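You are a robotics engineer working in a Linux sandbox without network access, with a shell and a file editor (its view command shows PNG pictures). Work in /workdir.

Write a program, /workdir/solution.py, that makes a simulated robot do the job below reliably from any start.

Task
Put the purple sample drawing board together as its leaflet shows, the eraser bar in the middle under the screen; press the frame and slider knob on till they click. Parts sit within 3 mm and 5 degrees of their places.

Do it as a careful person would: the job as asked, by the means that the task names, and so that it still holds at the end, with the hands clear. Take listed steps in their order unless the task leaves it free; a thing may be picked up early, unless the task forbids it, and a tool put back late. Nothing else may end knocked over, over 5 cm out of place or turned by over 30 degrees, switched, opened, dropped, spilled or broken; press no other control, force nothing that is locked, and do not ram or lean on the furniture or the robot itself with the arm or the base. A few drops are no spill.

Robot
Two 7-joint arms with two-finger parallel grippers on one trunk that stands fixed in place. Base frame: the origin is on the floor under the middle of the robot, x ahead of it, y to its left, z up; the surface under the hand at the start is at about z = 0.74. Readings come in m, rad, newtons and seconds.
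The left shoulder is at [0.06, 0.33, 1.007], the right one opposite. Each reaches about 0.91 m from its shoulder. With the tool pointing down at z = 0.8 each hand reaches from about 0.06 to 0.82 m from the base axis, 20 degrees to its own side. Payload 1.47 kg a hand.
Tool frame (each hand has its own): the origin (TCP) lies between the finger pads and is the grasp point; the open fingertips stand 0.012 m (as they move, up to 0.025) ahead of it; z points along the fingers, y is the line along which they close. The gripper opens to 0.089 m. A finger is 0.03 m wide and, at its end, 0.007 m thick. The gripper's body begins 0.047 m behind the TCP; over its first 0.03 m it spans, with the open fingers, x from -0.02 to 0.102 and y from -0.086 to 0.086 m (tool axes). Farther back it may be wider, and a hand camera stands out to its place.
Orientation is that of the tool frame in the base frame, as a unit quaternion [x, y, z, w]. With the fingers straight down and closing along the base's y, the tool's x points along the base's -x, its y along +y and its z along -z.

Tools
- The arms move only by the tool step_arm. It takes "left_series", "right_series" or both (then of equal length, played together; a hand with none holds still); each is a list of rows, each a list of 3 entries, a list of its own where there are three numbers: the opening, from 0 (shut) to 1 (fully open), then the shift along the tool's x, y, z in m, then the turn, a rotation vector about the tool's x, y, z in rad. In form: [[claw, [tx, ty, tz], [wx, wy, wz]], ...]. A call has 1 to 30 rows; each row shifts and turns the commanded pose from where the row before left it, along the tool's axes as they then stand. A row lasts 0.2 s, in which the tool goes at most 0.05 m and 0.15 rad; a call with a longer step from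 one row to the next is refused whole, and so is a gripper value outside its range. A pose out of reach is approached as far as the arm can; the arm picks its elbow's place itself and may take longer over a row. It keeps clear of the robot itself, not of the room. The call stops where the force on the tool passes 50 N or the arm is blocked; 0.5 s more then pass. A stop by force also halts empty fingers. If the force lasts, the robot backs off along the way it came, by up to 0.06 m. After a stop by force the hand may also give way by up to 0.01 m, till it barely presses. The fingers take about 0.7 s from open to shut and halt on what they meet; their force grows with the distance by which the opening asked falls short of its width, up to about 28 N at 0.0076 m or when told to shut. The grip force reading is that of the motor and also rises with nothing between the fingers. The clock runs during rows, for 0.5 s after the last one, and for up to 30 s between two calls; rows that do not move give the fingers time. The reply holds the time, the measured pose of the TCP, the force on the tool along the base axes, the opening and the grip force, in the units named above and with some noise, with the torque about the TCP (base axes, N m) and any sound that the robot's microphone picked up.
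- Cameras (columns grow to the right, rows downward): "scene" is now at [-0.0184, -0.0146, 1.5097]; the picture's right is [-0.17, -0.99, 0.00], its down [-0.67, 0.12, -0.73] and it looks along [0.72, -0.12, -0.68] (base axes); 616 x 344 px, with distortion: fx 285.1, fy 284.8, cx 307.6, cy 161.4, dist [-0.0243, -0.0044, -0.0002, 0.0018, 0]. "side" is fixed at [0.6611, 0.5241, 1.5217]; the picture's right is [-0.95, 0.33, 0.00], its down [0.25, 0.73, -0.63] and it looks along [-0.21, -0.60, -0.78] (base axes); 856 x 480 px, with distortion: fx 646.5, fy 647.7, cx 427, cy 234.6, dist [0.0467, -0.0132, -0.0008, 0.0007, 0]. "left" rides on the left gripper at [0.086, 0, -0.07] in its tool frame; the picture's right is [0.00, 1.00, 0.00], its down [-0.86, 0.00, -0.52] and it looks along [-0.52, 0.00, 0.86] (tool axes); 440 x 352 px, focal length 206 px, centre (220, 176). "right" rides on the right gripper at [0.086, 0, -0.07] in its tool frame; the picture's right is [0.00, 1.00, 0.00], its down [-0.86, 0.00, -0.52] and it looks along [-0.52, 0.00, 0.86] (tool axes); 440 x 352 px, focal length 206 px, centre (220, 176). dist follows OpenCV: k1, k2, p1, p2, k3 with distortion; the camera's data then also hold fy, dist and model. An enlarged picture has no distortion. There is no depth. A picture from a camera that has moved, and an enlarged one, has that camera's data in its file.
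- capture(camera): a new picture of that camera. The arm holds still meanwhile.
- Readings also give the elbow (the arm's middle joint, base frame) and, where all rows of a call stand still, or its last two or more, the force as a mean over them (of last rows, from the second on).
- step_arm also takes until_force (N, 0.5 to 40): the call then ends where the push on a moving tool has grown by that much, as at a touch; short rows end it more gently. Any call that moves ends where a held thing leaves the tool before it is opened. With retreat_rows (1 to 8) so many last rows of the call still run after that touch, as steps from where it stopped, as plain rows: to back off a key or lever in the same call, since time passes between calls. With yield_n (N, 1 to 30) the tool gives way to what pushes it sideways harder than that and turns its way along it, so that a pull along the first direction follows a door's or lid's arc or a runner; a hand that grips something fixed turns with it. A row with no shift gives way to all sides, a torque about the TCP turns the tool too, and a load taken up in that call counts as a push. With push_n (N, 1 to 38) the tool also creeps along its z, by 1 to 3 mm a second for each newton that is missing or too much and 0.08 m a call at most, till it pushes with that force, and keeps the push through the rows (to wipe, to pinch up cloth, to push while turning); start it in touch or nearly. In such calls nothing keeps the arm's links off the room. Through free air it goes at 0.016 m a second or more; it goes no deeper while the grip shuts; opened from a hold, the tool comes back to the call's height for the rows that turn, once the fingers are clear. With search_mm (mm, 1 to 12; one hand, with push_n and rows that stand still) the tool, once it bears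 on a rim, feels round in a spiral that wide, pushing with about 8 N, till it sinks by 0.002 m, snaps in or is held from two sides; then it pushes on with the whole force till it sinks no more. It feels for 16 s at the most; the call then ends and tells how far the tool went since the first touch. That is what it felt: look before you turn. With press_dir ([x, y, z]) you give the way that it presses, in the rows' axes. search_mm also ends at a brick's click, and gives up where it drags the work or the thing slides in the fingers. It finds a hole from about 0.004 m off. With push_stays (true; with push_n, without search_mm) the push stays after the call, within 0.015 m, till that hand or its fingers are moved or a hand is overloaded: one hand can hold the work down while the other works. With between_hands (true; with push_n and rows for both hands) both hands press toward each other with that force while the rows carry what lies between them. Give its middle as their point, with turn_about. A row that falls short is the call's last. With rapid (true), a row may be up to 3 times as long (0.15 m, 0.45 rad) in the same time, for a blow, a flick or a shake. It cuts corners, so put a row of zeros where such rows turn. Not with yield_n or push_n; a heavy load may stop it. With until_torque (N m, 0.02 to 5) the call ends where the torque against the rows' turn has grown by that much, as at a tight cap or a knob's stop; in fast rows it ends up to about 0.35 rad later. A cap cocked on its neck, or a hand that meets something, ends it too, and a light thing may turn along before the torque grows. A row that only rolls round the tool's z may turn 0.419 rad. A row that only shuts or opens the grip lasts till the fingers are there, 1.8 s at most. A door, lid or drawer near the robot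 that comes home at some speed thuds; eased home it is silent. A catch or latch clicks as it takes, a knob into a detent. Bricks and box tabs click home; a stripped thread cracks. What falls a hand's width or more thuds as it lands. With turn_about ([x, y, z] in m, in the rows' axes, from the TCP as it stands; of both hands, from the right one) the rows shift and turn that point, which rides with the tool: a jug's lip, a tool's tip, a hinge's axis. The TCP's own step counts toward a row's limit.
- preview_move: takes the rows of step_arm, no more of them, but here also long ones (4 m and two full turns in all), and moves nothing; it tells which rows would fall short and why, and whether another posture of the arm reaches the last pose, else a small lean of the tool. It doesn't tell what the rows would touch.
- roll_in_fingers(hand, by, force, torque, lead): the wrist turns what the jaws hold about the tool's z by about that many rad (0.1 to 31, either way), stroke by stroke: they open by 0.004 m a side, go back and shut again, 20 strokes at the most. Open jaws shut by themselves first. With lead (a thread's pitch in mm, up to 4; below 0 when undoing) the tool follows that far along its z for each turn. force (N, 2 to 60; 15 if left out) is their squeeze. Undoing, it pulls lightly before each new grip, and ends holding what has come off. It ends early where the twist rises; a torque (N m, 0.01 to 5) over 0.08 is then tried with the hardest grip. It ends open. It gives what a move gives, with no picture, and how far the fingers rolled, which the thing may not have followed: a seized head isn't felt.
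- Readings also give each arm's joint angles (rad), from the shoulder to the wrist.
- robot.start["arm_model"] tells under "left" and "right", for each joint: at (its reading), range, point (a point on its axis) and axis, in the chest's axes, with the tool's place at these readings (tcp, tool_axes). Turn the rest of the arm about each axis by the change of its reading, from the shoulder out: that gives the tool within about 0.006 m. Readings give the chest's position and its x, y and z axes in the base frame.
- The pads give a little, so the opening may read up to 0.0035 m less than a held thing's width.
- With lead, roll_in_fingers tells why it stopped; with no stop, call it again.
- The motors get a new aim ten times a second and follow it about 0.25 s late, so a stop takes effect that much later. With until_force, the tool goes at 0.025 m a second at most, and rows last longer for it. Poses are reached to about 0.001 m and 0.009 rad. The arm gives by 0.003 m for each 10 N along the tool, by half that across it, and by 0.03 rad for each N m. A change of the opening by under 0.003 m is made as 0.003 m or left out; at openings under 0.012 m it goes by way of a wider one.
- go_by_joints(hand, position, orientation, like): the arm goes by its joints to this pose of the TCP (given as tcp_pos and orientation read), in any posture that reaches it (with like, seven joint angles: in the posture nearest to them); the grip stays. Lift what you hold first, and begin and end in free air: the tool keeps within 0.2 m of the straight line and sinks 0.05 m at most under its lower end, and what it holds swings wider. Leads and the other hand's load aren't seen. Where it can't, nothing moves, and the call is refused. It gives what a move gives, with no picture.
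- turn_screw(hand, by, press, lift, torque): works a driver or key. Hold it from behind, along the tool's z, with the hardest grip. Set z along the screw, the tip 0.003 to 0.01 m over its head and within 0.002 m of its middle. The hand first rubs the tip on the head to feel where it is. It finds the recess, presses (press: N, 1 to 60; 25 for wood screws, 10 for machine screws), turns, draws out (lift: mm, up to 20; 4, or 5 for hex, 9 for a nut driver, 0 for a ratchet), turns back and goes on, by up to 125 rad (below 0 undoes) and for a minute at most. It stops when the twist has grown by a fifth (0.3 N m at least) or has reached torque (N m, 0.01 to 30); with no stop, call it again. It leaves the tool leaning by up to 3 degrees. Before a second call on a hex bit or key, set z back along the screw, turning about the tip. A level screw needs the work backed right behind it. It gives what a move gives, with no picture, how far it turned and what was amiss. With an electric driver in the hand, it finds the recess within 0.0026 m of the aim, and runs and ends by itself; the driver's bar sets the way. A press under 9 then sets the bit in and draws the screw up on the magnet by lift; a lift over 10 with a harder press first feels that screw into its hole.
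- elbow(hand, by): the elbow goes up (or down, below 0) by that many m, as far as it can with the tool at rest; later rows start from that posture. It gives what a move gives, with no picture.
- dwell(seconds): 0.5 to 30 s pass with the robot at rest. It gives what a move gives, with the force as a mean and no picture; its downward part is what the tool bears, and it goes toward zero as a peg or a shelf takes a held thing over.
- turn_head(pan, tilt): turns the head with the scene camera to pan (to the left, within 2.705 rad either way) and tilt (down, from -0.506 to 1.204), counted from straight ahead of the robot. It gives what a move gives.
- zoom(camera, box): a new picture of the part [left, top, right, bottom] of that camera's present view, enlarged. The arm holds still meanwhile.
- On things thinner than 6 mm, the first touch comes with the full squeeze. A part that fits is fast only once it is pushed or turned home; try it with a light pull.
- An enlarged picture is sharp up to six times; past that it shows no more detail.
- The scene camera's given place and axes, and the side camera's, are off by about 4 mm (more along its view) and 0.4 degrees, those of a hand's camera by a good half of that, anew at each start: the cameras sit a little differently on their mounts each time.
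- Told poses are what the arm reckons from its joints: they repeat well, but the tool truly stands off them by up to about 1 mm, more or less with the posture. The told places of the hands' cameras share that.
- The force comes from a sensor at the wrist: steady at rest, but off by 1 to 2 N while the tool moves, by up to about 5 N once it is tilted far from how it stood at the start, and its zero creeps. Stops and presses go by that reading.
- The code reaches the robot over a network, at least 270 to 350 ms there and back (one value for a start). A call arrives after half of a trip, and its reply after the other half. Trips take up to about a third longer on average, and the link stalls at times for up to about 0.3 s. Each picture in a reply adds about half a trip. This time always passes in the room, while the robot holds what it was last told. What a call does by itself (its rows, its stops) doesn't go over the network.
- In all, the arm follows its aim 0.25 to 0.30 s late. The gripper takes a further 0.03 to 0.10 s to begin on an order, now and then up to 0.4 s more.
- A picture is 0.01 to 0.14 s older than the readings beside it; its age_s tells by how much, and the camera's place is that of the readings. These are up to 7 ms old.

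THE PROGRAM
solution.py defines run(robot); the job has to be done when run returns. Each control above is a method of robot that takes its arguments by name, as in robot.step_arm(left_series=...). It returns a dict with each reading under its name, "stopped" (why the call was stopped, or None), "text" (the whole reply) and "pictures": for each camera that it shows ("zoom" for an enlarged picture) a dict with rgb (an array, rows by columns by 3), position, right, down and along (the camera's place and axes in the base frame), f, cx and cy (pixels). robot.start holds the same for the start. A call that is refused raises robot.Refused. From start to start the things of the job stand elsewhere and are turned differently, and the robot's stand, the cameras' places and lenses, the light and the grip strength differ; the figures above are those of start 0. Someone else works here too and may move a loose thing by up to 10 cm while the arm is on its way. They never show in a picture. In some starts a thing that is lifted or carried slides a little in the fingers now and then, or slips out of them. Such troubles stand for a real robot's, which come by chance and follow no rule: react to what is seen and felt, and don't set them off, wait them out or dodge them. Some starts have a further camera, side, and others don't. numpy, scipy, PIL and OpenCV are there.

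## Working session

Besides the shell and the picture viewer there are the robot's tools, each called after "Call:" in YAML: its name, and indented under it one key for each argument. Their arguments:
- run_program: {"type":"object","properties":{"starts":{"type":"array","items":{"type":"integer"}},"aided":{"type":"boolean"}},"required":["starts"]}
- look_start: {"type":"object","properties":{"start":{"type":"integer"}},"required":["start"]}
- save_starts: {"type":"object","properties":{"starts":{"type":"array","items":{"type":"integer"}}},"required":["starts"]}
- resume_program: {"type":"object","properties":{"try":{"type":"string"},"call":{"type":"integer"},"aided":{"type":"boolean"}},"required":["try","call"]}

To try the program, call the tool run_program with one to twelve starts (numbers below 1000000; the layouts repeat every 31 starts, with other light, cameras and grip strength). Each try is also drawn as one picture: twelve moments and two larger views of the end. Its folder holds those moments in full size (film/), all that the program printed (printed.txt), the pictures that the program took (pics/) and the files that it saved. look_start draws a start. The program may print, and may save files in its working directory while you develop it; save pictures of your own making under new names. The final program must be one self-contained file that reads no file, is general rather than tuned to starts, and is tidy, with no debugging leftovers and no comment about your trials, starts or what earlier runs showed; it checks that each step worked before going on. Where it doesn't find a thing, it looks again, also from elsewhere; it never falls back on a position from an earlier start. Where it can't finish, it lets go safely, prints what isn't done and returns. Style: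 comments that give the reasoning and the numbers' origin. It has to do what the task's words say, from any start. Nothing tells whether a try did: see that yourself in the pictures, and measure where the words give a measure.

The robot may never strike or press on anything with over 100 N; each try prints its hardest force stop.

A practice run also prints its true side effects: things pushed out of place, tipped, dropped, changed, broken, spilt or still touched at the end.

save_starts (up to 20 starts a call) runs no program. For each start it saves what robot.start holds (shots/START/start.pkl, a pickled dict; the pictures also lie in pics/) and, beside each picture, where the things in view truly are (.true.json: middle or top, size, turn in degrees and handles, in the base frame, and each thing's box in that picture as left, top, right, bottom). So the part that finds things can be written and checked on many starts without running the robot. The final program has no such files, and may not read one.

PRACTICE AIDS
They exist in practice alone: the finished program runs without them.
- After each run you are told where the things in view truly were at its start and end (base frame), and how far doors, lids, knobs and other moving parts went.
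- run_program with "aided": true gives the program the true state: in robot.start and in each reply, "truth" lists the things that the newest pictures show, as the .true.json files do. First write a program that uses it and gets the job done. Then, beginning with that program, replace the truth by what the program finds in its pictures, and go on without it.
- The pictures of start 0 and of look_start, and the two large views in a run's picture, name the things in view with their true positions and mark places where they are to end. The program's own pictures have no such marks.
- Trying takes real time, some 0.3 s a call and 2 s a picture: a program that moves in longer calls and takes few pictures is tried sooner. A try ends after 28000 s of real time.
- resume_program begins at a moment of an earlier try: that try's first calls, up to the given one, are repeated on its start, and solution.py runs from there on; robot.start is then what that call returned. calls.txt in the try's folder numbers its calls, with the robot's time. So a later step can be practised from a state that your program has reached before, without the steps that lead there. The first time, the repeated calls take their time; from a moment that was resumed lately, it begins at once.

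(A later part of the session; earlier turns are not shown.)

```bash
cd /workdir && cat src/d_fit.py src/e_arm.py
```

```text
# ---------------------------------------------------------------------------------------------
# Finding a part roughly, by the shape of its colour
# ---------------------------------------------------------------------------------------------

def blobs(view, colour):
    """The convex outlines of all spots of one colour. Specks are dropped, thin gaps closed."""
    mask = cv2.morphologyEx(view.mask(colour).view(np.uint8), cv2.MORPH_OPEN, np.ones((2, 2)))
    mask = cv2.morphologyEx(mask, cv2.MORPH_CLOSE, disc(1))
    contours = cv2.findContours(mask, cv2.RETR_LIST, cv2.CHAIN_APPROX_SIMPLE)[0]
    # Outer contours run the other way round than those of holes. They pass through the middles
    # of the rim's pixels, and the even-sized opening moves the spot by one pixel.
    pixel = rectangle(-1.5, -0.5, -1.5, -0.5)
    return [cv2.convexHull((c + pixel).reshape(-1, 2).astype(np.float32))[:, 0]
            for c in contours if cv2.contourArea(c, oriented=True) < -15]


def centroid(polygon):
    m = cv2.moments(polygon)
    return np.array([m["m10"], m["m01"]]) / m["m00"] if m["m00"] else polygon.mean(0)


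def overlap(a, b):
    return cv2.intersectConvexConvex(a, b)[0]


def plausible(view, part, spot, point):
    """Whether the spot is about as large as the part would look at that point."""
    area = cv2.contourArea(spot)
    shape = view.project(carry(pose(point), part.patch)).astype(np.float32)
    if not 0.35 < area / cv2.contourArea(cv2.convexHull(shape)) < 2:
        return False
    if part is not ERASER:
        return True
    around = np.zeros(view.rgb.shape[:2], np.uint8)  # shadows are black too, but lie on nothing white
    cv2.fillConvexPoly(around, np.int32(2 * spot - centroid(spot)), 1)
    return np.sum(view.mask("white") & around.view(bool)) > 0.15 * area


def blob_near(view, part, point):
    """The spot of the part's colour that best agrees with its lying at about this point."""
    around = circle(view.pixels(part.radius + 12 * MM, point), view.project(point)).astype(np.float32)
    spots = [spot for spot in blobs(view, part.colour)
             if plausible(view, part, spot, point) and overlap(spot, around) > 0.4 * cv2.contourArea(spot)]
    return max(spots, key=lambda spot: overlap(spot, around), default=None)


LEANING, FALLEN = (14,), (35, 65, 90, 112, 180)  # tilts that are tried, in degrees


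def attitudes(part, tilts):
    """Turns of the part, 15 degrees apart about its own z, for each tilt in eight directions."""
    leans = [turn(np.array([np.cos(a), np.sin(a), 0]) * tilt * DEG)
             for tilt in tilts for a in np.arange(8 if tilt % 180 else 1) * np.pi / 4]
    return [lean @ turn(UP * spin * DEG) for lean in leans for spin in range(0, 360 // part.turns, 15)]


def match_shape(part, views, spots, turns, floor):
    """Ranks the turns by how well the part's patch then covers one spot in each view.

    Returns (intersection over union, pose). Where the views leave the height open, the part is
    taken to rest at the height floor.
    """
    middles = [centroid(s) for s in spots]
    areas = [cv2.contourArea(s) for s in spots]
    start = views[0].on_level(middles[0], floor + part.middle[2])
    ranked = []
    for R in turns:
        T = part.resting(pose(start - R @ part.patch.mean(0), R), floor)
        weight, pull, agreement = 0.002 * np.outer(UP, UP), np.zeros(3), []
        for view, spot, middle, area in zip(views, spots, middles, areas):
            shape = cv2.convexHull(view.project(carry(T, part.patch)).astype(np.float32))[:, 0]
            error = middle - centroid(shape)
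            common = overlap((shape + error).astype(np.float32), spot)
            agreement.append(common / (area + cv2.contourArea(shape) - common))
            ray = view.ray(middle)
            across = np.eye(3) - np.outer(ray, ray) / (ray @ ray)
            depth = (start - view.camera[:3, 3]) @ view.camera[:3, 2]
            weight = weight + across
            pull += across @ view.camera[:3, :2] @ error * depth / view.f
        ranked.append((np.mean(agreement), shifted(T, np.linalg.solve(weight, pull))))
    return sorted(ranked, key=lambda r: -r[0])


# ---------------------------------------------------------------------------------------------
# Measuring a part exactly, by its edges
# ---------------------------------------------------------------------------------------------

FAINTEST_EDGE = 0.025  # change of colour per pixel, in table greys: about three times the grain
SWAY = 0.35 * MM  # by this much a hand camera's told place errs from one posture to the next
MOUNT_SPREAD = np.array([2.5 * MM] * 3 + [0.25 * DEG] * 3)  # from the robot's description


def behind(points, eye, T, faces, margin):
    """Which points a convex solid, at pose T and thicker by margin, hides from the eye."""
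    local = inverse(T)
    start = carry(local, points) @ faces[:, :3].T + faces[:, 3] - margin
    change = carry(local, eye) @ faces[:, :3].T + faces[:, 3] - margin - start
    crossing = -start / np.where(np.abs(change) < 1e-12, 1e-12, change)
    enters = np.where(change < 0, crossing, 0).max(1, initial=0)
    leaves = np.where(change >= 0, crossing, 1).min(1, initial=1)
    return enters < leaves


def rim(solid, T, view, camera):
    """The edges of a convex solid that bound it in the picture, as pairs of corners."""
    uv = view.project(carry(T, solid), camera).astype(np.float32)
    corners = solid[cv2.convexHull(uv, returnPoints=False)[:, 0]]
    return np.stack([corners, np.roll(corners, -1, 0)], 1)


def edge_points(part, T, view, camera, relief):
    """Points along the edges that the camera sees.

    Returns them in space and in the picture, their normals, and which bound the part's colour.
    """
    groups = [part.tinted, part.posts]
    pieces = [[rim(solid, T, view, camera) for solid in group] for group in groups] + [[part.marks]]
    kinds = np.concatenate([np.full(len(p), kind) for kind, group in enumerate(pieces) for p in group])
    ends = carry(T, np.concatenate(sum(pieces, [])))
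    run = np.diff(view.project(ends, camera), axis=1)[:, 0]
    lengths = np.maximum(length(run), 1e-9)
    total = np.cumsum(lengths)
    along = np.arange(0, total[-1], max(4, total[-1] / 1200))
    k = np.searchsorted(total, along)
    points = ends[k, 1] + ((total[k] - along) / lengths[k])[:, None] * (ends[k, 0] - ends[k, 1])
    uv = view.project(points, camera)
    normals = run[k][:, ::-1] * (1, -1) / lengths[k, None]

    seen = view.shows(uv, 5)
    # A solid's rim is no edge where the next solid of its group goes on beyond it.
    column, row = np.clip(np.round(uv + 2.5 * normals).astype(int), 0, view.size - 1).T
    for kind, group in enumerate(groups):
        seen &= ~((kinds[k] == kind) & view.cover(group, view.camera @ inverse(camera) @ T)[row, column])
    if part is CASE:  # its sides draw in toward the foot, so only their upper edge is sure
        seen &= points[:, 2] > TABLE + 17 * MM
    eye = camera[:3, 3]
    for solid_pose, faces, margin in ([(T, faces, -0.3 * MM) for faces in part.faces]
                                      + [(*solid, 1.5 * MM) for solid in view.in_front]):
        seen[seen] = ~behind(points[seen], eye, solid_pose, faces, margin)
    if relief is not None:
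        seen &= ~relief.hides(points, eye)
    return points[seen], uv[seen], normals[seen], kinds[k][seen] == 0


def nearest_edges(view, uv, normals, radius, tint, tinted):
    """How far along each normal the likeliest edge lies, and whether there is one.

    Where tinted, an edge at which the part's tint ends is preferred to shading and shadows.
    """
    steps = np.arange(-radius - 3, radius + 3.01, 0.5)
    places = uv[:, None] + steps[:, None] * normals[:, None]
    sideways = (normals[:, ::-1] * (1.5, -1.5))[:, None]
    profile = sum(sample(view.rgb, places + k * sideways) for k in (-1, 0, 1)) / 3
    slope = length(profile[:, 2:] - profile[:, :-2])
    inside = sample(tint, places)
    ends = np.clip(inside[:, :-10] - inside[:, 10:], 0, 1)
    before, here, after = slope[:, 3:-5], slope[:, 4:-4], slope[:, 5:-3]
    strength = here * ((here >= before) & (here > after)) * np.where(tinted[:, None], 0.1 + 0.9 * ends, 1)
    steps = steps[5:-5]
    # The square root keeps a strong neighbour from outdoing a fainter edge at the right place.
    best = np.arange(len(uv)), np.argmax(np.sqrt(strength) * np.exp(-(steps / radius) ** 2), 1)
    a, b, c = before[best], here[best], after[best]
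    return steps[best[1]] + 0.25 * (a - c) / np.minimum(a - 2 * b + c, -1e-9), strength[best] > FAINTEST_EDGE


class Fit:
    """Moves a part's model from the pose guess until its edges lie on those in the views.

    unsure: the guess's standard deviations along axes. reach: how far off an edge may begin.
    With calibrate, the camera's seat on the hand is fitted too. The result is the pose T, the
    correction mount, and score: the share of the count visible edge points that found an edge.
    """

    def __init__(self, part, guess, views, unsure, reach, relief=None, axes=np.eye(3), calibrate=False):
        scale = np.r_[unsure, MOUNT_SPREAD * calibrate, np.full(3 * len(views), SWAY * (len(views) > 1))]
        tints = [view.tint(part.colour) for view in views]
        widest = max(view.pixels(reach, guess[:3, 3]) for view in views)
        radii = np.geomspace(max(widest, 2.5), 2.5, 2 + int(np.log(max(widest / 2.5, 1)) / np.log(1.6)))
        state = np.zeros(len(scale))
        self.T, self.mount, self.score, self.count = guess, np.eye(4), 0.0, 0
        for radius in [*radii, 2.5]:
            rows, self.count = [np.zeros((0, len(scale) + 2))], 0
            for i, view in enumerate(views):
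                sway = slice(12 + 3 * i, 15 + 3 * i)
                camera = shifted(view.camera @ self.mount, (state * scale)[sway])
                points, uv, normals, tinted = edge_points(part, self.T, view, camera, relief)
                self.count += len(points)
                if not len(points):
                    continue
                error, found = nearest_edges(view, uv, normals, radius, tints[i], tinted)
                # How far each point moves along its normal when it moves in space.
                p = carry(inverse(camera), points)
                g = np.column_stack([normals, -(normals * p[:, :2]).sum(1) / p[:, 2]]) * view.f / p[:, 2:]
                outer = g @ camera[:3, :3].T
                slope = np.zeros((len(points), len(scale)))
                slope[:, :12] = np.hstack([outer @ axes, np.cross(points - self.T[:3, 3], outer) @ axes,
                                           -g, -np.cross(p, g)])
                slope[:, sway] = -outer
                # In a wide search only the edges of the colour can't be taken for one another.
                trust = np.where(tinted | (part is CASE), 1, (2.5 / radius) ** 2)
                rows.append(np.column_stack([error, trust, slope * scale])[found])
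            rows = np.vstack(rows)
            error, trust, J = rows[:, 0], rows[:, 1], rows[:, 2:]

            # Least squares in which far edges count ever less. Neighbouring points err alike, so
            # each is trusted to 1.5 px only, and less while the search is still wide.
            step = np.zeros(len(scale))
            for tolerance in np.array([3, 3, 2, 1.5, 1, 1, 1, 1]) * max(radius / 5, 0.6):
                weight = trust / ((1 + ((error - J @ step) / tolerance) ** 2) * max(1.5, 0.4 * radius)) ** 2
                step = np.linalg.solve(J.T @ (J * weight[:, None]) + np.eye(len(scale)),
                                       J.T @ (weight * error) - state)
            state += step
            change = state * scale
            self.T = nudged(guess, np.r_[axes @ change[:3], axes @ change[3:6]])
            self.mount = nudged(np.eye(4), change[6:12])
            self.score = np.sum(np.abs(error - J @ step) < 1.1) / max(self.count, 1)


# ---------------------------------------------------------------------------------------------
# The arms
# ---------------------------------------------------------------------------------------------

FULLY_OPEN = 88.8 * MM
PAD = 15.5  # half a finger's width, in mm
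EYE = np.array([0.086, 0, -0.07])  # the hand camera's place in the tool frame
GAZE = np.array([-0.515, 0, 0.857])  # and where it looks
CLEAR_GAZE = np.array([-0.375, 0, 0.927])  # 9 degrees farther from the fingers
LONGEST_REACH = 0.638  # from shoulder to wrist, found with preview_move
TOUCH = 4  # N: twice the error of the force reading on the move


def tip_reach(gap):
    """How far the fingertips stand ahead of the TCP. They swing on links of 55 mm."""
    return -0.03 + np.sqrt(0.055 ** 2 - (gap / 2 - 0.009) ** 2)


def gripper(gap, opening=None):
    """The hand as boxes (low corner, high corner), with the room it needs between gap and opening."""
    tip, inner, outer = tip_reach(gap) / MM, gap / 2 / MM, (opening or gap) / 2 / MM
    finger = [((-PAD, inner, tip - 40), (PAD, outer + 7, tip)),
              ((-8, outer + 7, tip - 45), (8, outer + 13, tip - 9)),
              ((-14, inner, tip - 60), (14, outer + 24, tip - 40)),
              ((-14, 0, tip - 100), (14, outer + 42, tip - 54))]
    mirrored = [((low[0], -high[1], low[2]), (high[0], -low[1], high[2])) for low, high in finger]
    body, camera = ((-24, -50, -100), (24, 50, -47)), ((24, -16, -100), (108, 16, -66))
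    wrist = ((-56, -48, -200), (48, 48, -80))
    return np.array(finger + mirrored + [body, camera, wrist]) * MM


def skin(boxes):
    """Points on the boxes' faces: 5 mm apart near the fingertips and ever wider behind them."""
    points = []
    for low, high in boxes:
        pitch = 5 * MM + 0.12 * (boxes[0, 1, 2] - high[2])
        grid = np.stack(np.meshgrid(*[np.linspace(a, b, 2 + int((b - a) / pitch)) for a, b in zip(low, high)]), -1)
        points.append(grid[((grid == low) | (grid == high)).any(-1)])
    return np.vstack(points)


def pointing_down(yaw, pitch=0.0):
    """The tool with its camera toward yaw, pitched so that the fingers point that way too."""
    return turn(UP * yaw) @ np.diag([1.0, -1, -1]) @ turn([0, pitch, 0])


def lean_and_yaw(R):
    """Splits the tool's turn into a lean (a level rotation vector) and the yaw of pointing_down."""
    axis = np.cross(-UP, R[:3, 2])
    lean = axis / max(length(axis), 1e-12) * np.arctan2(length(axis), -R[2, 2])
    return lean, yaw_of(turn(-lean) @ R[:3, :3])


class Link:
    """Calls the robot and keeps its newest readings."""

    def __init__(self, robot):
        self.robot, self.readings = robot, dict(robot.start)

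    def __call__(self, control, **arguments):
        try:
            reply = getattr(self.robot, control)(**arguments)
        except self.robot.Refused as refusal:
            raise Trouble(f"{control} was refused: {refusal}") from None
        self.readings.update(reply)
        return reply


def table_grey(picture):
    """The colour that this camera gives the table: the median of the pale spots on it."""
    view = View.of(picture)
    grid = np.stack(np.meshgrid(np.arange(0.3, 0.8, 0.005), np.arange(-0.5, 0.5, 0.005), TABLE), -1)
    uv = view.project(grid.reshape(-1, 3))
    column, row = uv[view.shows(uv)].astype(int).T
    pale = (view.hsv[row, column, 1] < 0.3) & (view.hsv[row, column, 2] > 60)
    return np.median(view.rgb[row[pale], column[pale]], axis=0)


class Arm:
    def __init__(self, link, side):
        self.link, self.side = link, side
        self.sign = 1 if side == "left" else -1
        self.shoulder = np.array([0.06, 0.33 * self.sign, 1.007])
        self.aim = self.tool  # rows count from the commanded pose, so it is kept track of
        self.opening = FULLY_OPEN
        self.grey = table_grey(link.readings["pictures"][side])
        self.mount = None  # the correction of the camera's seat, once it has been measured
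        self.parked, self.in_the_way = False, True

    def reading(self, name):
        return self.link.readings[f"{self.side}_{name}"]

    @property
    def tool(self):
        return pose(self.reading("tcp_pos"), Rotation.from_quat(self.reading("orientation")).as_matrix())

    @property
    def gap(self):
        return float(np.clip(self.reading("finger_gap"), 0, FULLY_OPEN))

    # -- what it can reach

    def heading(self, point):
        return np.arctan2(point[..., 1] - self.shoulder[1], point[..., 0] - self.shoulder[0])

    def twist(self, yaw, point):
        """About the last joint's angle from the middle of its range: the camera then faces outward."""
        return wrap(yaw - self.heading(point) + 0.2 * self.sign)

    def strain(self, tools):
        """A cost for each tool pose: 0 if it is easy, infinite if it is out of reach."""
        z = tools[..., :3, 2]
        back = self.shoulder - (tools[..., :3, 3] - 0.247 * z)  # the flange is 247 mm behind the TCP
        inward = back - z * (back * z).sum(-1, keepdims=True)
        span = length(back - 0.076 * inward / length(inward)[..., None])  # and the wrist 76 mm beside it
        spare = np.minimum(LONGEST_REACH - span, span - 0.19)
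        twist = np.abs(self.twist(yaw_of(tools[..., :3, [1, 0]]) + np.pi / 2, tools[..., :3, 3]))
        cost = (np.maximum(0.04 - spare, 0) / 0.025) ** 2 + (np.maximum(twist - 60 * DEG, 0) / (70 * DEG)) ** 2
        return np.where((spare > 0.007) & (twist < 152 * DEG) & (z[..., 2] < -0.4), cost, np.inf)

    def viewpoint(self, point, swing, distance):
        """The tool pose whose camera looks at the point, swung round it, leaning out only as needed."""
        heading = self.heading(point)
        level_axis = np.array([np.sin(heading), -np.cos(heading), 0])
        turns = [turn(level_axis * lean * DEG) @ pointing_down(heading + swing) for lean in range(10, 51, 10)]
        tools = np.array([pose(point - R @ (EYE + CLEAR_GAZE * distance), R) for R in turns])
        cost = self.strain(tools) + 0.3 * np.arange(len(tools))
        if not np.isfinite(cost.min()):
            raise Trouble(f"the {self.side} hand can't look there")
        return tools[np.argmin(cost)]

    # -- moving

    def route(self, start, goal, stride=0.04):
        """Poses along the straight line, one a row, that keep the last joint within its range."""
        (lean0, yaw0), (lean1, yaw1) = lean_and_yaw(start), lean_and_yaw(goal)
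        p0, p1 = start[:3, 3], goal[:3, 3]
        swing = self.twist(yaw1, p1) - self.twist(yaw0, p0) + self.heading(p1) - self.heading(p0)
        if abs(wrap(yaw1 - yaw0)) < 20 * DEG:
            swing = wrap(yaw1 - yaw0)
        elif abs(self.twist(yaw0, p0)) > 2.3:  # near the end of the range only the joint tells which end
            joint = self.sign * self.reading("joint angles")[6]
            swing -= 2 * np.pi * np.round((joint - self.twist(yaw0, p0)) / (2 * np.pi))
        rows = int(np.ceil(max(length(p1 - p0) / stride, (abs(swing) + length(lean1 - lean0)) / 0.14, 1e-9)))
        shares = np.arange(1, rows + 1) / rows
        if rows > 3:  # half steps at both ends, for a gentle start and stop
            shares = np.r_[np.arange(rows) + 0.5, rows] / rows
        return [pose(p0 + s * (p1 - p0), turn(lean0 + s * (lean1 - lean0)) @ pointing_down(yaw0 + s * swing))
                for s in shares]

    def rows(self, poses):
        steps = [inverse(a) @ b for a, b in zip([self.aim] + poses, poses)]
        return [[self.opening / FULLY_OPEN, s[:3, 3].tolist(), turn_vector(s).tolist()] for s in steps]

    def play(self, poses, **options):
        """Runs through the poses. Returns the last reply, which tells if a force ended the move."""
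        self.parked = False
        for first in range(0, len(poses), 30):
            batch = poses[first:first + 30]
            reply = self.link("step_arm", **{f"{self.side}_series": self.rows(batch)}, **options)
            self.aim = self.tool if reply["stopped"] or "push_n" in options else batch[-1]
            if reply["stopped"]:
                break
        if reply["stopped"] and ("left the tool" in reply["stopped"] or not options):
            raise Trouble(reply["stopped"])
        return reply

    def go(self, goal, within=1.5 * MM):
        """Goes straight to the goal, then takes up what the readings say is still missing."""
        for _ in range(4):
            self.play(self.route(self.aim, goal))
            error = offset(goal, self.tool)
            miss = max(length(error[:3]), 0.06 * length(error[3:]))  # a turn counts as at a part's end
            if miss < within:
                return
            self.aim = self.tool
        self.aim = goal if miss < 3 * MM else self.tool
        if miss >= 3 * MM:
            raise Trouble(f"the {self.side} arm fell short by {miss / MM:.0f} mm")

    def rise(self, distance):
        self.play(self.route(self.aim, shifted(self.aim, UP * distance), stride=0.015))

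    def lower(self, distance, force=TOUCH, gently=6 * MM):
        """Goes down until it meets the force, the last stretch at 7 mm/s. Returns whether it did."""
        before = self.reading("contact_force")[2]
        fast = max(distance - gently, 0)
        depths = np.r_[np.linspace(0, fast, 1 + int(np.ceil(fast / (5 * MM))))[1:],
                       np.linspace(fast, distance, 2 + int((distance - fast) / (1.4 * MM)))[1:]]
        reply = self.play([shifted(self.aim, -UP * d) for d in depths], until_force=force)
        return bool(reply["stopped"]) or self.reading("contact_force")[2] - before > 0.75 * force

    def open_to(self, opening):
        self.opening = float(np.clip(opening, 0, FULLY_OPEN))
        self.play([self.aim])

    # -- seeing

    def look(self, point, size):
        """An enlarged picture that spans at least size round the point."""
        tool = self.tool
        axes = np.column_stack([(0, 1, 0), np.cross(GAZE, (0, 1, 0)), GAZE])
        x, y, z = (carry(inverse(tool), point) - EYE) @ axes
        frame = np.array([220, 176])  # half the picture, whose focal length is 206 px
        half = frame * np.clip(206 * size / 2 / z / frame[1], 1 / 6, 1)
        middle = np.clip(frame + 206 * np.array([x, y]) / z, half, 2 * frame - half)
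        reply = self.link("zoom", camera=self.side, box=np.r_[middle - half, middle + half].tolist())
        view = View.of(reply["pictures"]["zoom"], self.grey, np.eye(4) if self.mount is None else self.mount)
        view.in_front = [(self.tool, np.block([[np.eye(3), -high[:, None]], [-np.eye(3), low[:, None]]]))
                         for low, high in gripper(self.gap)[:8]]
        return view
```

```bash
cd /workdir && cat src/f_table.py src/g_plan.py
```

```text
# ---------------------------------------------------------------------------------------------
# The table: where the parts are, and how high things stand
# ---------------------------------------------------------------------------------------------

class Relief:
    """The height above the table of whatever stands there, in cells of 1 mm."""

    CORNER = np.array([0.1, -0.8])
    SHAPE = (1600, 1100)  # rows along y, columns along x

    def __init__(self, heights=None):
        self.heights = np.zeros(self.SHAPE, np.float32) if heights is None else heights

    def fill(self, points, height):
        cells = np.round((points[:, :2] - self.CORNER) / MM * 16).astype(np.int32)
        cv2.fillPoly(self.heights, [cells], float(height), shift=4)

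    def add(self, points):
        self.fill(points[ConvexHull(points[:, :2]).vertices], points[:, 2].max() - TABLE)

    def widened(self, margin):
        return Relief(grown(self.heights, margin / MM))

    def clearance(self, points):
        """How far each point is above what stands under it."""
        column, row = np.moveaxis(((points[..., :2] - self.CORNER) / MM + 0.5).astype(int), -1, 0)
        under = self.heights[np.clip(row, 0, self.SHAPE[0] - 1), np.clip(column, 0, self.SHAPE[1] - 1)]
        return points[..., 2] - TABLE - under

    def headroom(self, poses, points):
        """The least clearance of a body, given by its points, at each of the poses."""
        return np.concatenate([
            self.clearance(points @ some[:, :3, :3].transpose(0, 2, 1) + some[:, None, :3, 3]).min(1)
            for some in np.array_split(np.asarray(poses).reshape(-1, 4, 4), 1 + len(poses) // 500)])

    def hides(self, points, eye):
        rays = (eye - points) / length(eye - points)[:, None]
        steps = np.arange(1, 50, 1.5)[:, None, None] * MM
        return (self.clearance(points + steps * rays) < -0.5 * MM).any(0)


RAIL_HEIGHT, REST_HEIGHT = 16 * MM, 20 * MM  # the wooden rest's rails, and the stops on them
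STRANGER_HEIGHT = 55 * MM  # anything else; the sign letters beside the job are 50 mm tall
LEAFLET_SLOPE = 1.5  # the leaflets lean back by about 35 degrees


def stitched(pictures, grey):
    """One view from enlarged pictures that were taken from the same place."""
    tiles = [View.of(picture, grey) for picture in pictures]
    f = tiles[0].f
    low = np.min([-t.centre * f / t.f for t in tiles], 0)
    high = np.max([(t.size - 1 - t.centre) * f / t.f for t in tiles], 0)
    rgb = np.ones((*(high - low).astype(int)[::-1], 3), np.float32)
    for t in tiles:
        to_whole = np.column_stack([np.eye(2) * f / t.f, -t.centre * f / t.f - low])
        cv2.warpAffine(t.rgb, to_whole, rgb.shape[1::-1], rgb, borderMode=cv2.BORDER_TRANSPARENT)
    return View(rgb, tiles[0].camera, f, -low)


def expanse(view, colour, least, longest=np.inf):
    """The mask of the large things of a colour: over least squared, and no longer than longest."""
    spots = cv2.morphologyEx(view.mask(colour).view(np.uint8), cv2.MORPH_CLOSE, disc(2))
    mask = np.zeros_like(spots)
    for contour in cv2.findContours(spots, cv2.RETR_EXTERNAL, cv2.CHAIN_APPROX_SIMPLE)[0]:
        hull = cv2.convexHull(contour)
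        if cv2.contourArea(hull) > 100:
            flat = np.float32([view.on_level(uv, TABLE)[:2] for uv in hull[:, 0]])
            if cv2.contourArea(flat) > least ** 2 and max(cv2.minAreaRect(flat)[1]) < longest:
                cv2.fillConvexPoly(mask, hull, 1)
    return mask.view(bool)


class Overview:
    """A wide view of the table, with the leaflets (which show parts, too) and the rest in it."""

    def __init__(self, view):
        self.view = view
        self.leaflets = expanse(view, "white", 0.11)  # the screen is 83 mm squared
        self.rest = expanse(view, "wood", 0.1, 0.29) & ~self.leaflets  # 124 by 230 mm

    def sightings(self, part, relief):
        """(likeness, pose) for every spot that could be the part, the best first."""
        view, found = self.view, []
        for spot in blobs(view, part.colour):
            column, row = np.clip(spot[np.argmax(spot[:, 1])].astype(int), 0, view.size - 1)
            point = view.on_level(centroid(spot), TABLE)
            if self.leaflets[row, column] or not 0.2 < point[0] < 0.95 or not plausible(view, part, spot, point):
                continue
            floor = TABLE + max(RAIL_HEIGHT * self.rest[row, column], -relief.clearance(point))
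            best = 0, None
            # With more turns to choose from any spot looks more like the part: hence the handicaps.
            for tilts, handicap in [((0,), 0), (LEANING, 0.04), (FALLEN, 0.1)][:1 if part is CASE else 3]:
                for shape, T in match_shape(part, [view], [spot], attitudes(part, tilts), floor)[:2]:
                    if shape > 0.55 and best[0] < 0.85 - handicap:
                        fit = Fit(part, T, [view], spread(3, 1, 1 + handicap * 100, 8), 6 * MM)
                        best = max(best, ((shape + fit.score) / 2 - handicap, fit.T), key=lambda b: b[0])
            if best[0] > 0.5:
                found.append(best)
        return sorted(found, key=lambda f: -f[0])


class Table:
    def __init__(self):
        self.poses = {}  # where each thing was last seen
        self.seated = []
        self.rest = Relief()
        self.strangers = Relief()

    def place_case(self, T):
        """What sits in the case goes with it."""
        for part in self.seated:
            self.poses[part] = T @ inverse(self.poses[CASE]) @ self.poses[part]
        self.poses[CASE] = T

    def middle(self, part):
        return carry(self.poses[part], part.middle)

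    def parts_relief(self, without=None):
        without, relief = np.ravel(without), Relief()
        if CASE not in without and CASE in self.poses:
            relief.add(carry(self.poses[CASE], CASE.corners))
            for outline, floor in HOLLOWS:
                relief.fill(carry(self.poses[CASE], at_height(outline, 0) * MM), floor * MM)
        solids = [carry(T, solid) for part, T in self.poses.items() if part not in (CASE, *without)
                  for solid in part.solids]
        on_top = Relief()
        for solid in sorted(solids, key=lambda s: s[:, 2].max()):
            on_top.add(solid)
        return Relief(np.maximum(relief.heights, on_top.heights))

    def relief(self, without=None, rest=REST_HEIGHT):
        return Relief(np.maximum.reduce([self.parts_relief(without).heights, self.strangers.heights,
                                         np.minimum(self.rest.heights, np.float32(rest))]))

    def map_the_rest(self, overview):
        """Gives a height to all that is neither table nor part.

        The view is laid flat on the table. That stretches each thing away from the camera, which
        errs on the safe side.
        """
        view = overview.view
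        _, saturation, value = cv2.split(view.hsv)
        parts = np.any([view.cover(part.solids, T) for part, T in self.poses.items()], axis=0)
        explained = grown(parts, 7) | grown(overview.rest | overview.leaflets, 3)
        strange = ((saturation > 0.25) | (value > 1.3) | (value < 0.4)) & (explained == 0)
        x, y = np.meshgrid(*[np.arange(n) * MM + c for n, c in zip(Relief.SHAPE[::-1], Relief.CORNER)])
        uv = view.project(np.dstack([x, y, np.full_like(x, TABLE)]))
        on_table = view.shows(uv) & (x > 0.25)  # the table's front edge is at about x = 0.22
        rest, strange, leaflets = [cv2.morphologyEx(sample(mask.view(np.uint8), uv) * on_table, cv2.MORPH_OPEN, disc(2))
                                   for mask in (overview.rest, strange, overview.leaflets)]
        behind_foot = np.cumsum(np.maximum.accumulate(leaflets, axis=1), axis=1) * MM
        self.rest = Relief(np.float32(rest * REST_HEIGHT))
        self.strangers = Relief(np.float32(np.maximum(grown(strange, 3) * STRANGER_HEIGHT,
                                                      np.minimum(LEAFLET_SLOPE * behind_foot, 0.3))))


# ---------------------------------------------------------------------------------------------
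# Where each part belongs, and how to take it there
# ---------------------------------------------------------------------------------------------

class Seat:
    """A part's place in the case (mm).

    entry: how far above it the part meets the rim. drop: from how far above it the part may be
    let go, because the fingers don't fit into its hollow. clicks: it has to be pressed home.
    """

    def __init__(self, position, entry, yaw=0.0, drop=0.0, clicks=False):
        self.T = pose(np.array(position) * MM, yaw=yaw)
        self.entry, self.drop, self.clicks = entry * MM, drop * MM, clicks


SEATS = {ERASER: Seat((0, -13, 5.2), 14.8),
         SCREEN: Seat((0, 8, 12), 8, drop=6),
         STAMPS[0]: Seat((-96, 33, 13), 7),
         STAMPS[1]: Seat((-96, -1, 13), 7),
         STAMPS[2]: Seat((-96, -36, 13), 7),
         FRAME: Seat((0, 8, 12), 8, clicks=True),
         KNOB: Seat((0, -52, 21.2), 8, clicks=True),
         STYLUS: Seat((96, -1, 18.4), 7, yaw=np.pi / 2, drop=5.2)}


class Hold:
    """All the grips on one spot of a part: poses of the tool in the part's frame, with costs.

    The pads close on width, may reach down to the height lowest and bear up to the height top
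    (mm). Pitching the tool lengthens the arm's reach but leaves less of the pads on the part.
    best: how far ahead of the pads' middle the spot should be; ahead, the camera sees more of it.
    """

    def __init__(self, spot, width, lowest, top, yaws, best=0, cost=0.0):
        self.width, self.opening = width * MM, (width + 9) * MM
        self.skin = skin(gripper(self.width, self.opening))
        self.release_skin = skin(gripper(self.width, self.width + 4 * MM))
        grips, costs = [], []
        for pitch, ahead in itertools.product(np.arange(-24, 41, 8) * DEG, (-11, -6, 0, 7)):
            rise = (PAD + ahead * np.sign(pitch)) * abs(np.sin(pitch))
            depth = top - lowest - rise
            for yaw in yaws if depth > max(1.5, 0.35 * (top - lowest)) else ():
                R = pointing_down(yaw * DEG, pitch)
                point = np.r_[spot, lowest + rise] * MM
                grips.append(pose(point - R @ (ahead * MM, 0, tip_reach(self.width)), R))
                costs.append(cost + abs(pitch) / (30 * DEG) + 1.5 * rise / depth + abs(ahead - best) / 16)
        self.grips, self.costs = np.array(grips), np.array(costs)


ALL_ROUND, ALONG_X, ALONG_Y = range(0, 360, 15), (0, 180), (90, 270)
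HOLDS = {
    # The bar between flat pads can't turn; the peg serves where the bar can't be got at.
    ERASER: [Hold((0, y), 12, 1.3, 5.6, ALONG_Y, cost=abs(y) / 50) for y in (-15, 0, 15)]
    + [Hold((0, -39), 10.6, 7.5, 16, ALL_ROUND, cost=1.5), Hold((0, -39), 7, 17, 23, ALL_ROUND, cost=4)],
    # Only the screen's upper part is taken, so that the rest is in the recess when it is let go.
    SCREEN: [Hold((0, 0), 58, 2.5, 7, ALONG_X)],
    FRAME: [Hold((x, y), 22, 9, 14.5, ALONG_X, cost=abs(x) / 30) for x in (-26, 0, 26) for y in (-36, 36)]
    + [Hold((x, 0), 21, 9, 14.5, ALONG_Y, cost=2) for x in (-65.5, 65.5)],
    KNOB: [Hold((0, 0), 21, 3, 11.5, ALL_ROUND, best=7), Hold((0, 0), 21, 7.5, 11.5, ALL_ROUND, best=7, cost=2)],
    STYLUS: [Hold((3, 0), 11, -2.8, 0, ALONG_X)],
    **dict.fromkeys(STAMPS, [Hold((0, 0), 12.4, 10.5, 21, ALL_ROUND, best=7)])}

Plan = collections.namedtuple("Plan", "cost arm hold grip target staged")


class Planner:
    """Chooses the arm and the grip, and a stop on the table if no one grip serves both ends."""

    def __init__(self, table, arms, part):
        self.table, self.arms, self.part = table, arms, part
        self.choices = [(hold, grip) for hold in HOLDS[part] for grip in hold.grips]
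        self.grip_costs = np.concatenate([hold.costs for hold in HOLDS[part]])
        relief = table.relief(without=part)
        self.close, self.roomy = relief.widened(1.5 * MM), relief.widened(6 * MM)

    def costs(self, poses, close, drop=0.0, releasing=False):
        """By pose of the part, arm and grip: the cost of having the hand there."""
        costs = []
        for hold in HOLDS[self.part]:
            tools = np.asarray(poses)[:, None] @ hold.grips
            strain = np.stack([arm.strain(tools) for arm in self.arms], 1)
            reached = np.isfinite(strain).any(1)
            points = hold.release_skin if releasing else hold.skin
            crowding = np.full(reached.shape, np.inf)
            if reached.any():
                crowding[reached] = np.where(close.headroom(tools[reached], points) + drop < 0.2 * MM, np.inf,
                                             np.clip(-self.roomy.headroom(tools[reached], points) / (5 * MM), 0, 2))
            costs.append(strain + crowding[:, None])
        return np.concatenate(costs, -1)

    def free_spots(self, seat):
        """Places on the bare table that both hands reach, those with the least detour first."""
        room = cv2.distanceTransform((self.roomy.heights == 0).view(np.uint8), cv2.DIST_L2, 3) * MM
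        spots = np.array([(x, y, TABLE) for x in np.arange(0.36, 0.62, 0.03) for y in np.arange(-0.15, 0.16, 0.03)])
        column, row = ((spots[:, :2] - Relief.CORNER) / MM).astype(int).T
        lack = np.maximum(self.part.radius + 30 * MM - room[row, column], 0)
        far = np.maximum(np.max([length(spots - arm.shoulder) for arm in self.arms], 0) - 0.66, 0)
        detour = length(spots - self.table.middle(self.part)) + length(spots - seat[:3, 3])
        return spots[np.argsort(detour + 5 * far + 30 * lack)]

    def plan(self, seat, shunned=()):
        """The cheapest Plan for bringing the part to the pose seat. shunned: grips that failed."""
        part, T = self.part, self.table.poses[self.part]
        # The rest is known only as a block, so it counts no higher than what lies on it.
        lowest = carry(T, part.corners)[:, 2].min() - TABLE
        under = self.table.relief(part, rest=max(lowest - 1 * MM, 0)).widened(1.5 * MM)
        on_rest = self.table.rest.clearance(np.r_[T[:2, 3], TABLE]) < 0
        taking = self.costs([T], under if on_rest else self.close)[0] + self.grip_costs
        taking += 0.3 * np.array([[arm.parked] for arm in self.arms])
        for failed in shunned:
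            taking += 3 * np.array([length(offset(T @ grip, failed) * (1, 1, 1, 0.03, 0.03, 0.03)) < 0.02
                                    for _, grip in self.choices])
        seats = part.twins(seat)
        seating = self.costs(seats, self.close, SEATS[part].drop, releasing=True)

        def cheapest(costs, targets, staged):
            target, arm, choice = np.unravel_index(np.argmin(costs), costs.shape)
            return Plan(costs.min(), self.arms[arm], *self.choices[choice], targets[target], staged)

        plans = [cheapest(taking + seating, seats, False)]
        if plans[0].cost > STAGING_COST:
            spot = self.free_spots(seat)[0]
            stops = np.array([part.resting(pose(spot, yaw=yaw), TABLE) for yaw in np.arange(12) * 30 * DEG])
            stopping = self.costs(stops, self.close)
            onward = (stopping + seating.min(0) + self.grip_costs).min((1, 2), keepdims=True)
            plans.append(cheapest(taking + stopping + onward + STAGING_COST, stops, True))
        return min(plans, key=lambda plan: plan.cost)


STAGING_COST = 3.5  # a second carry is one more chance to slip: it has to save a poor grip
```

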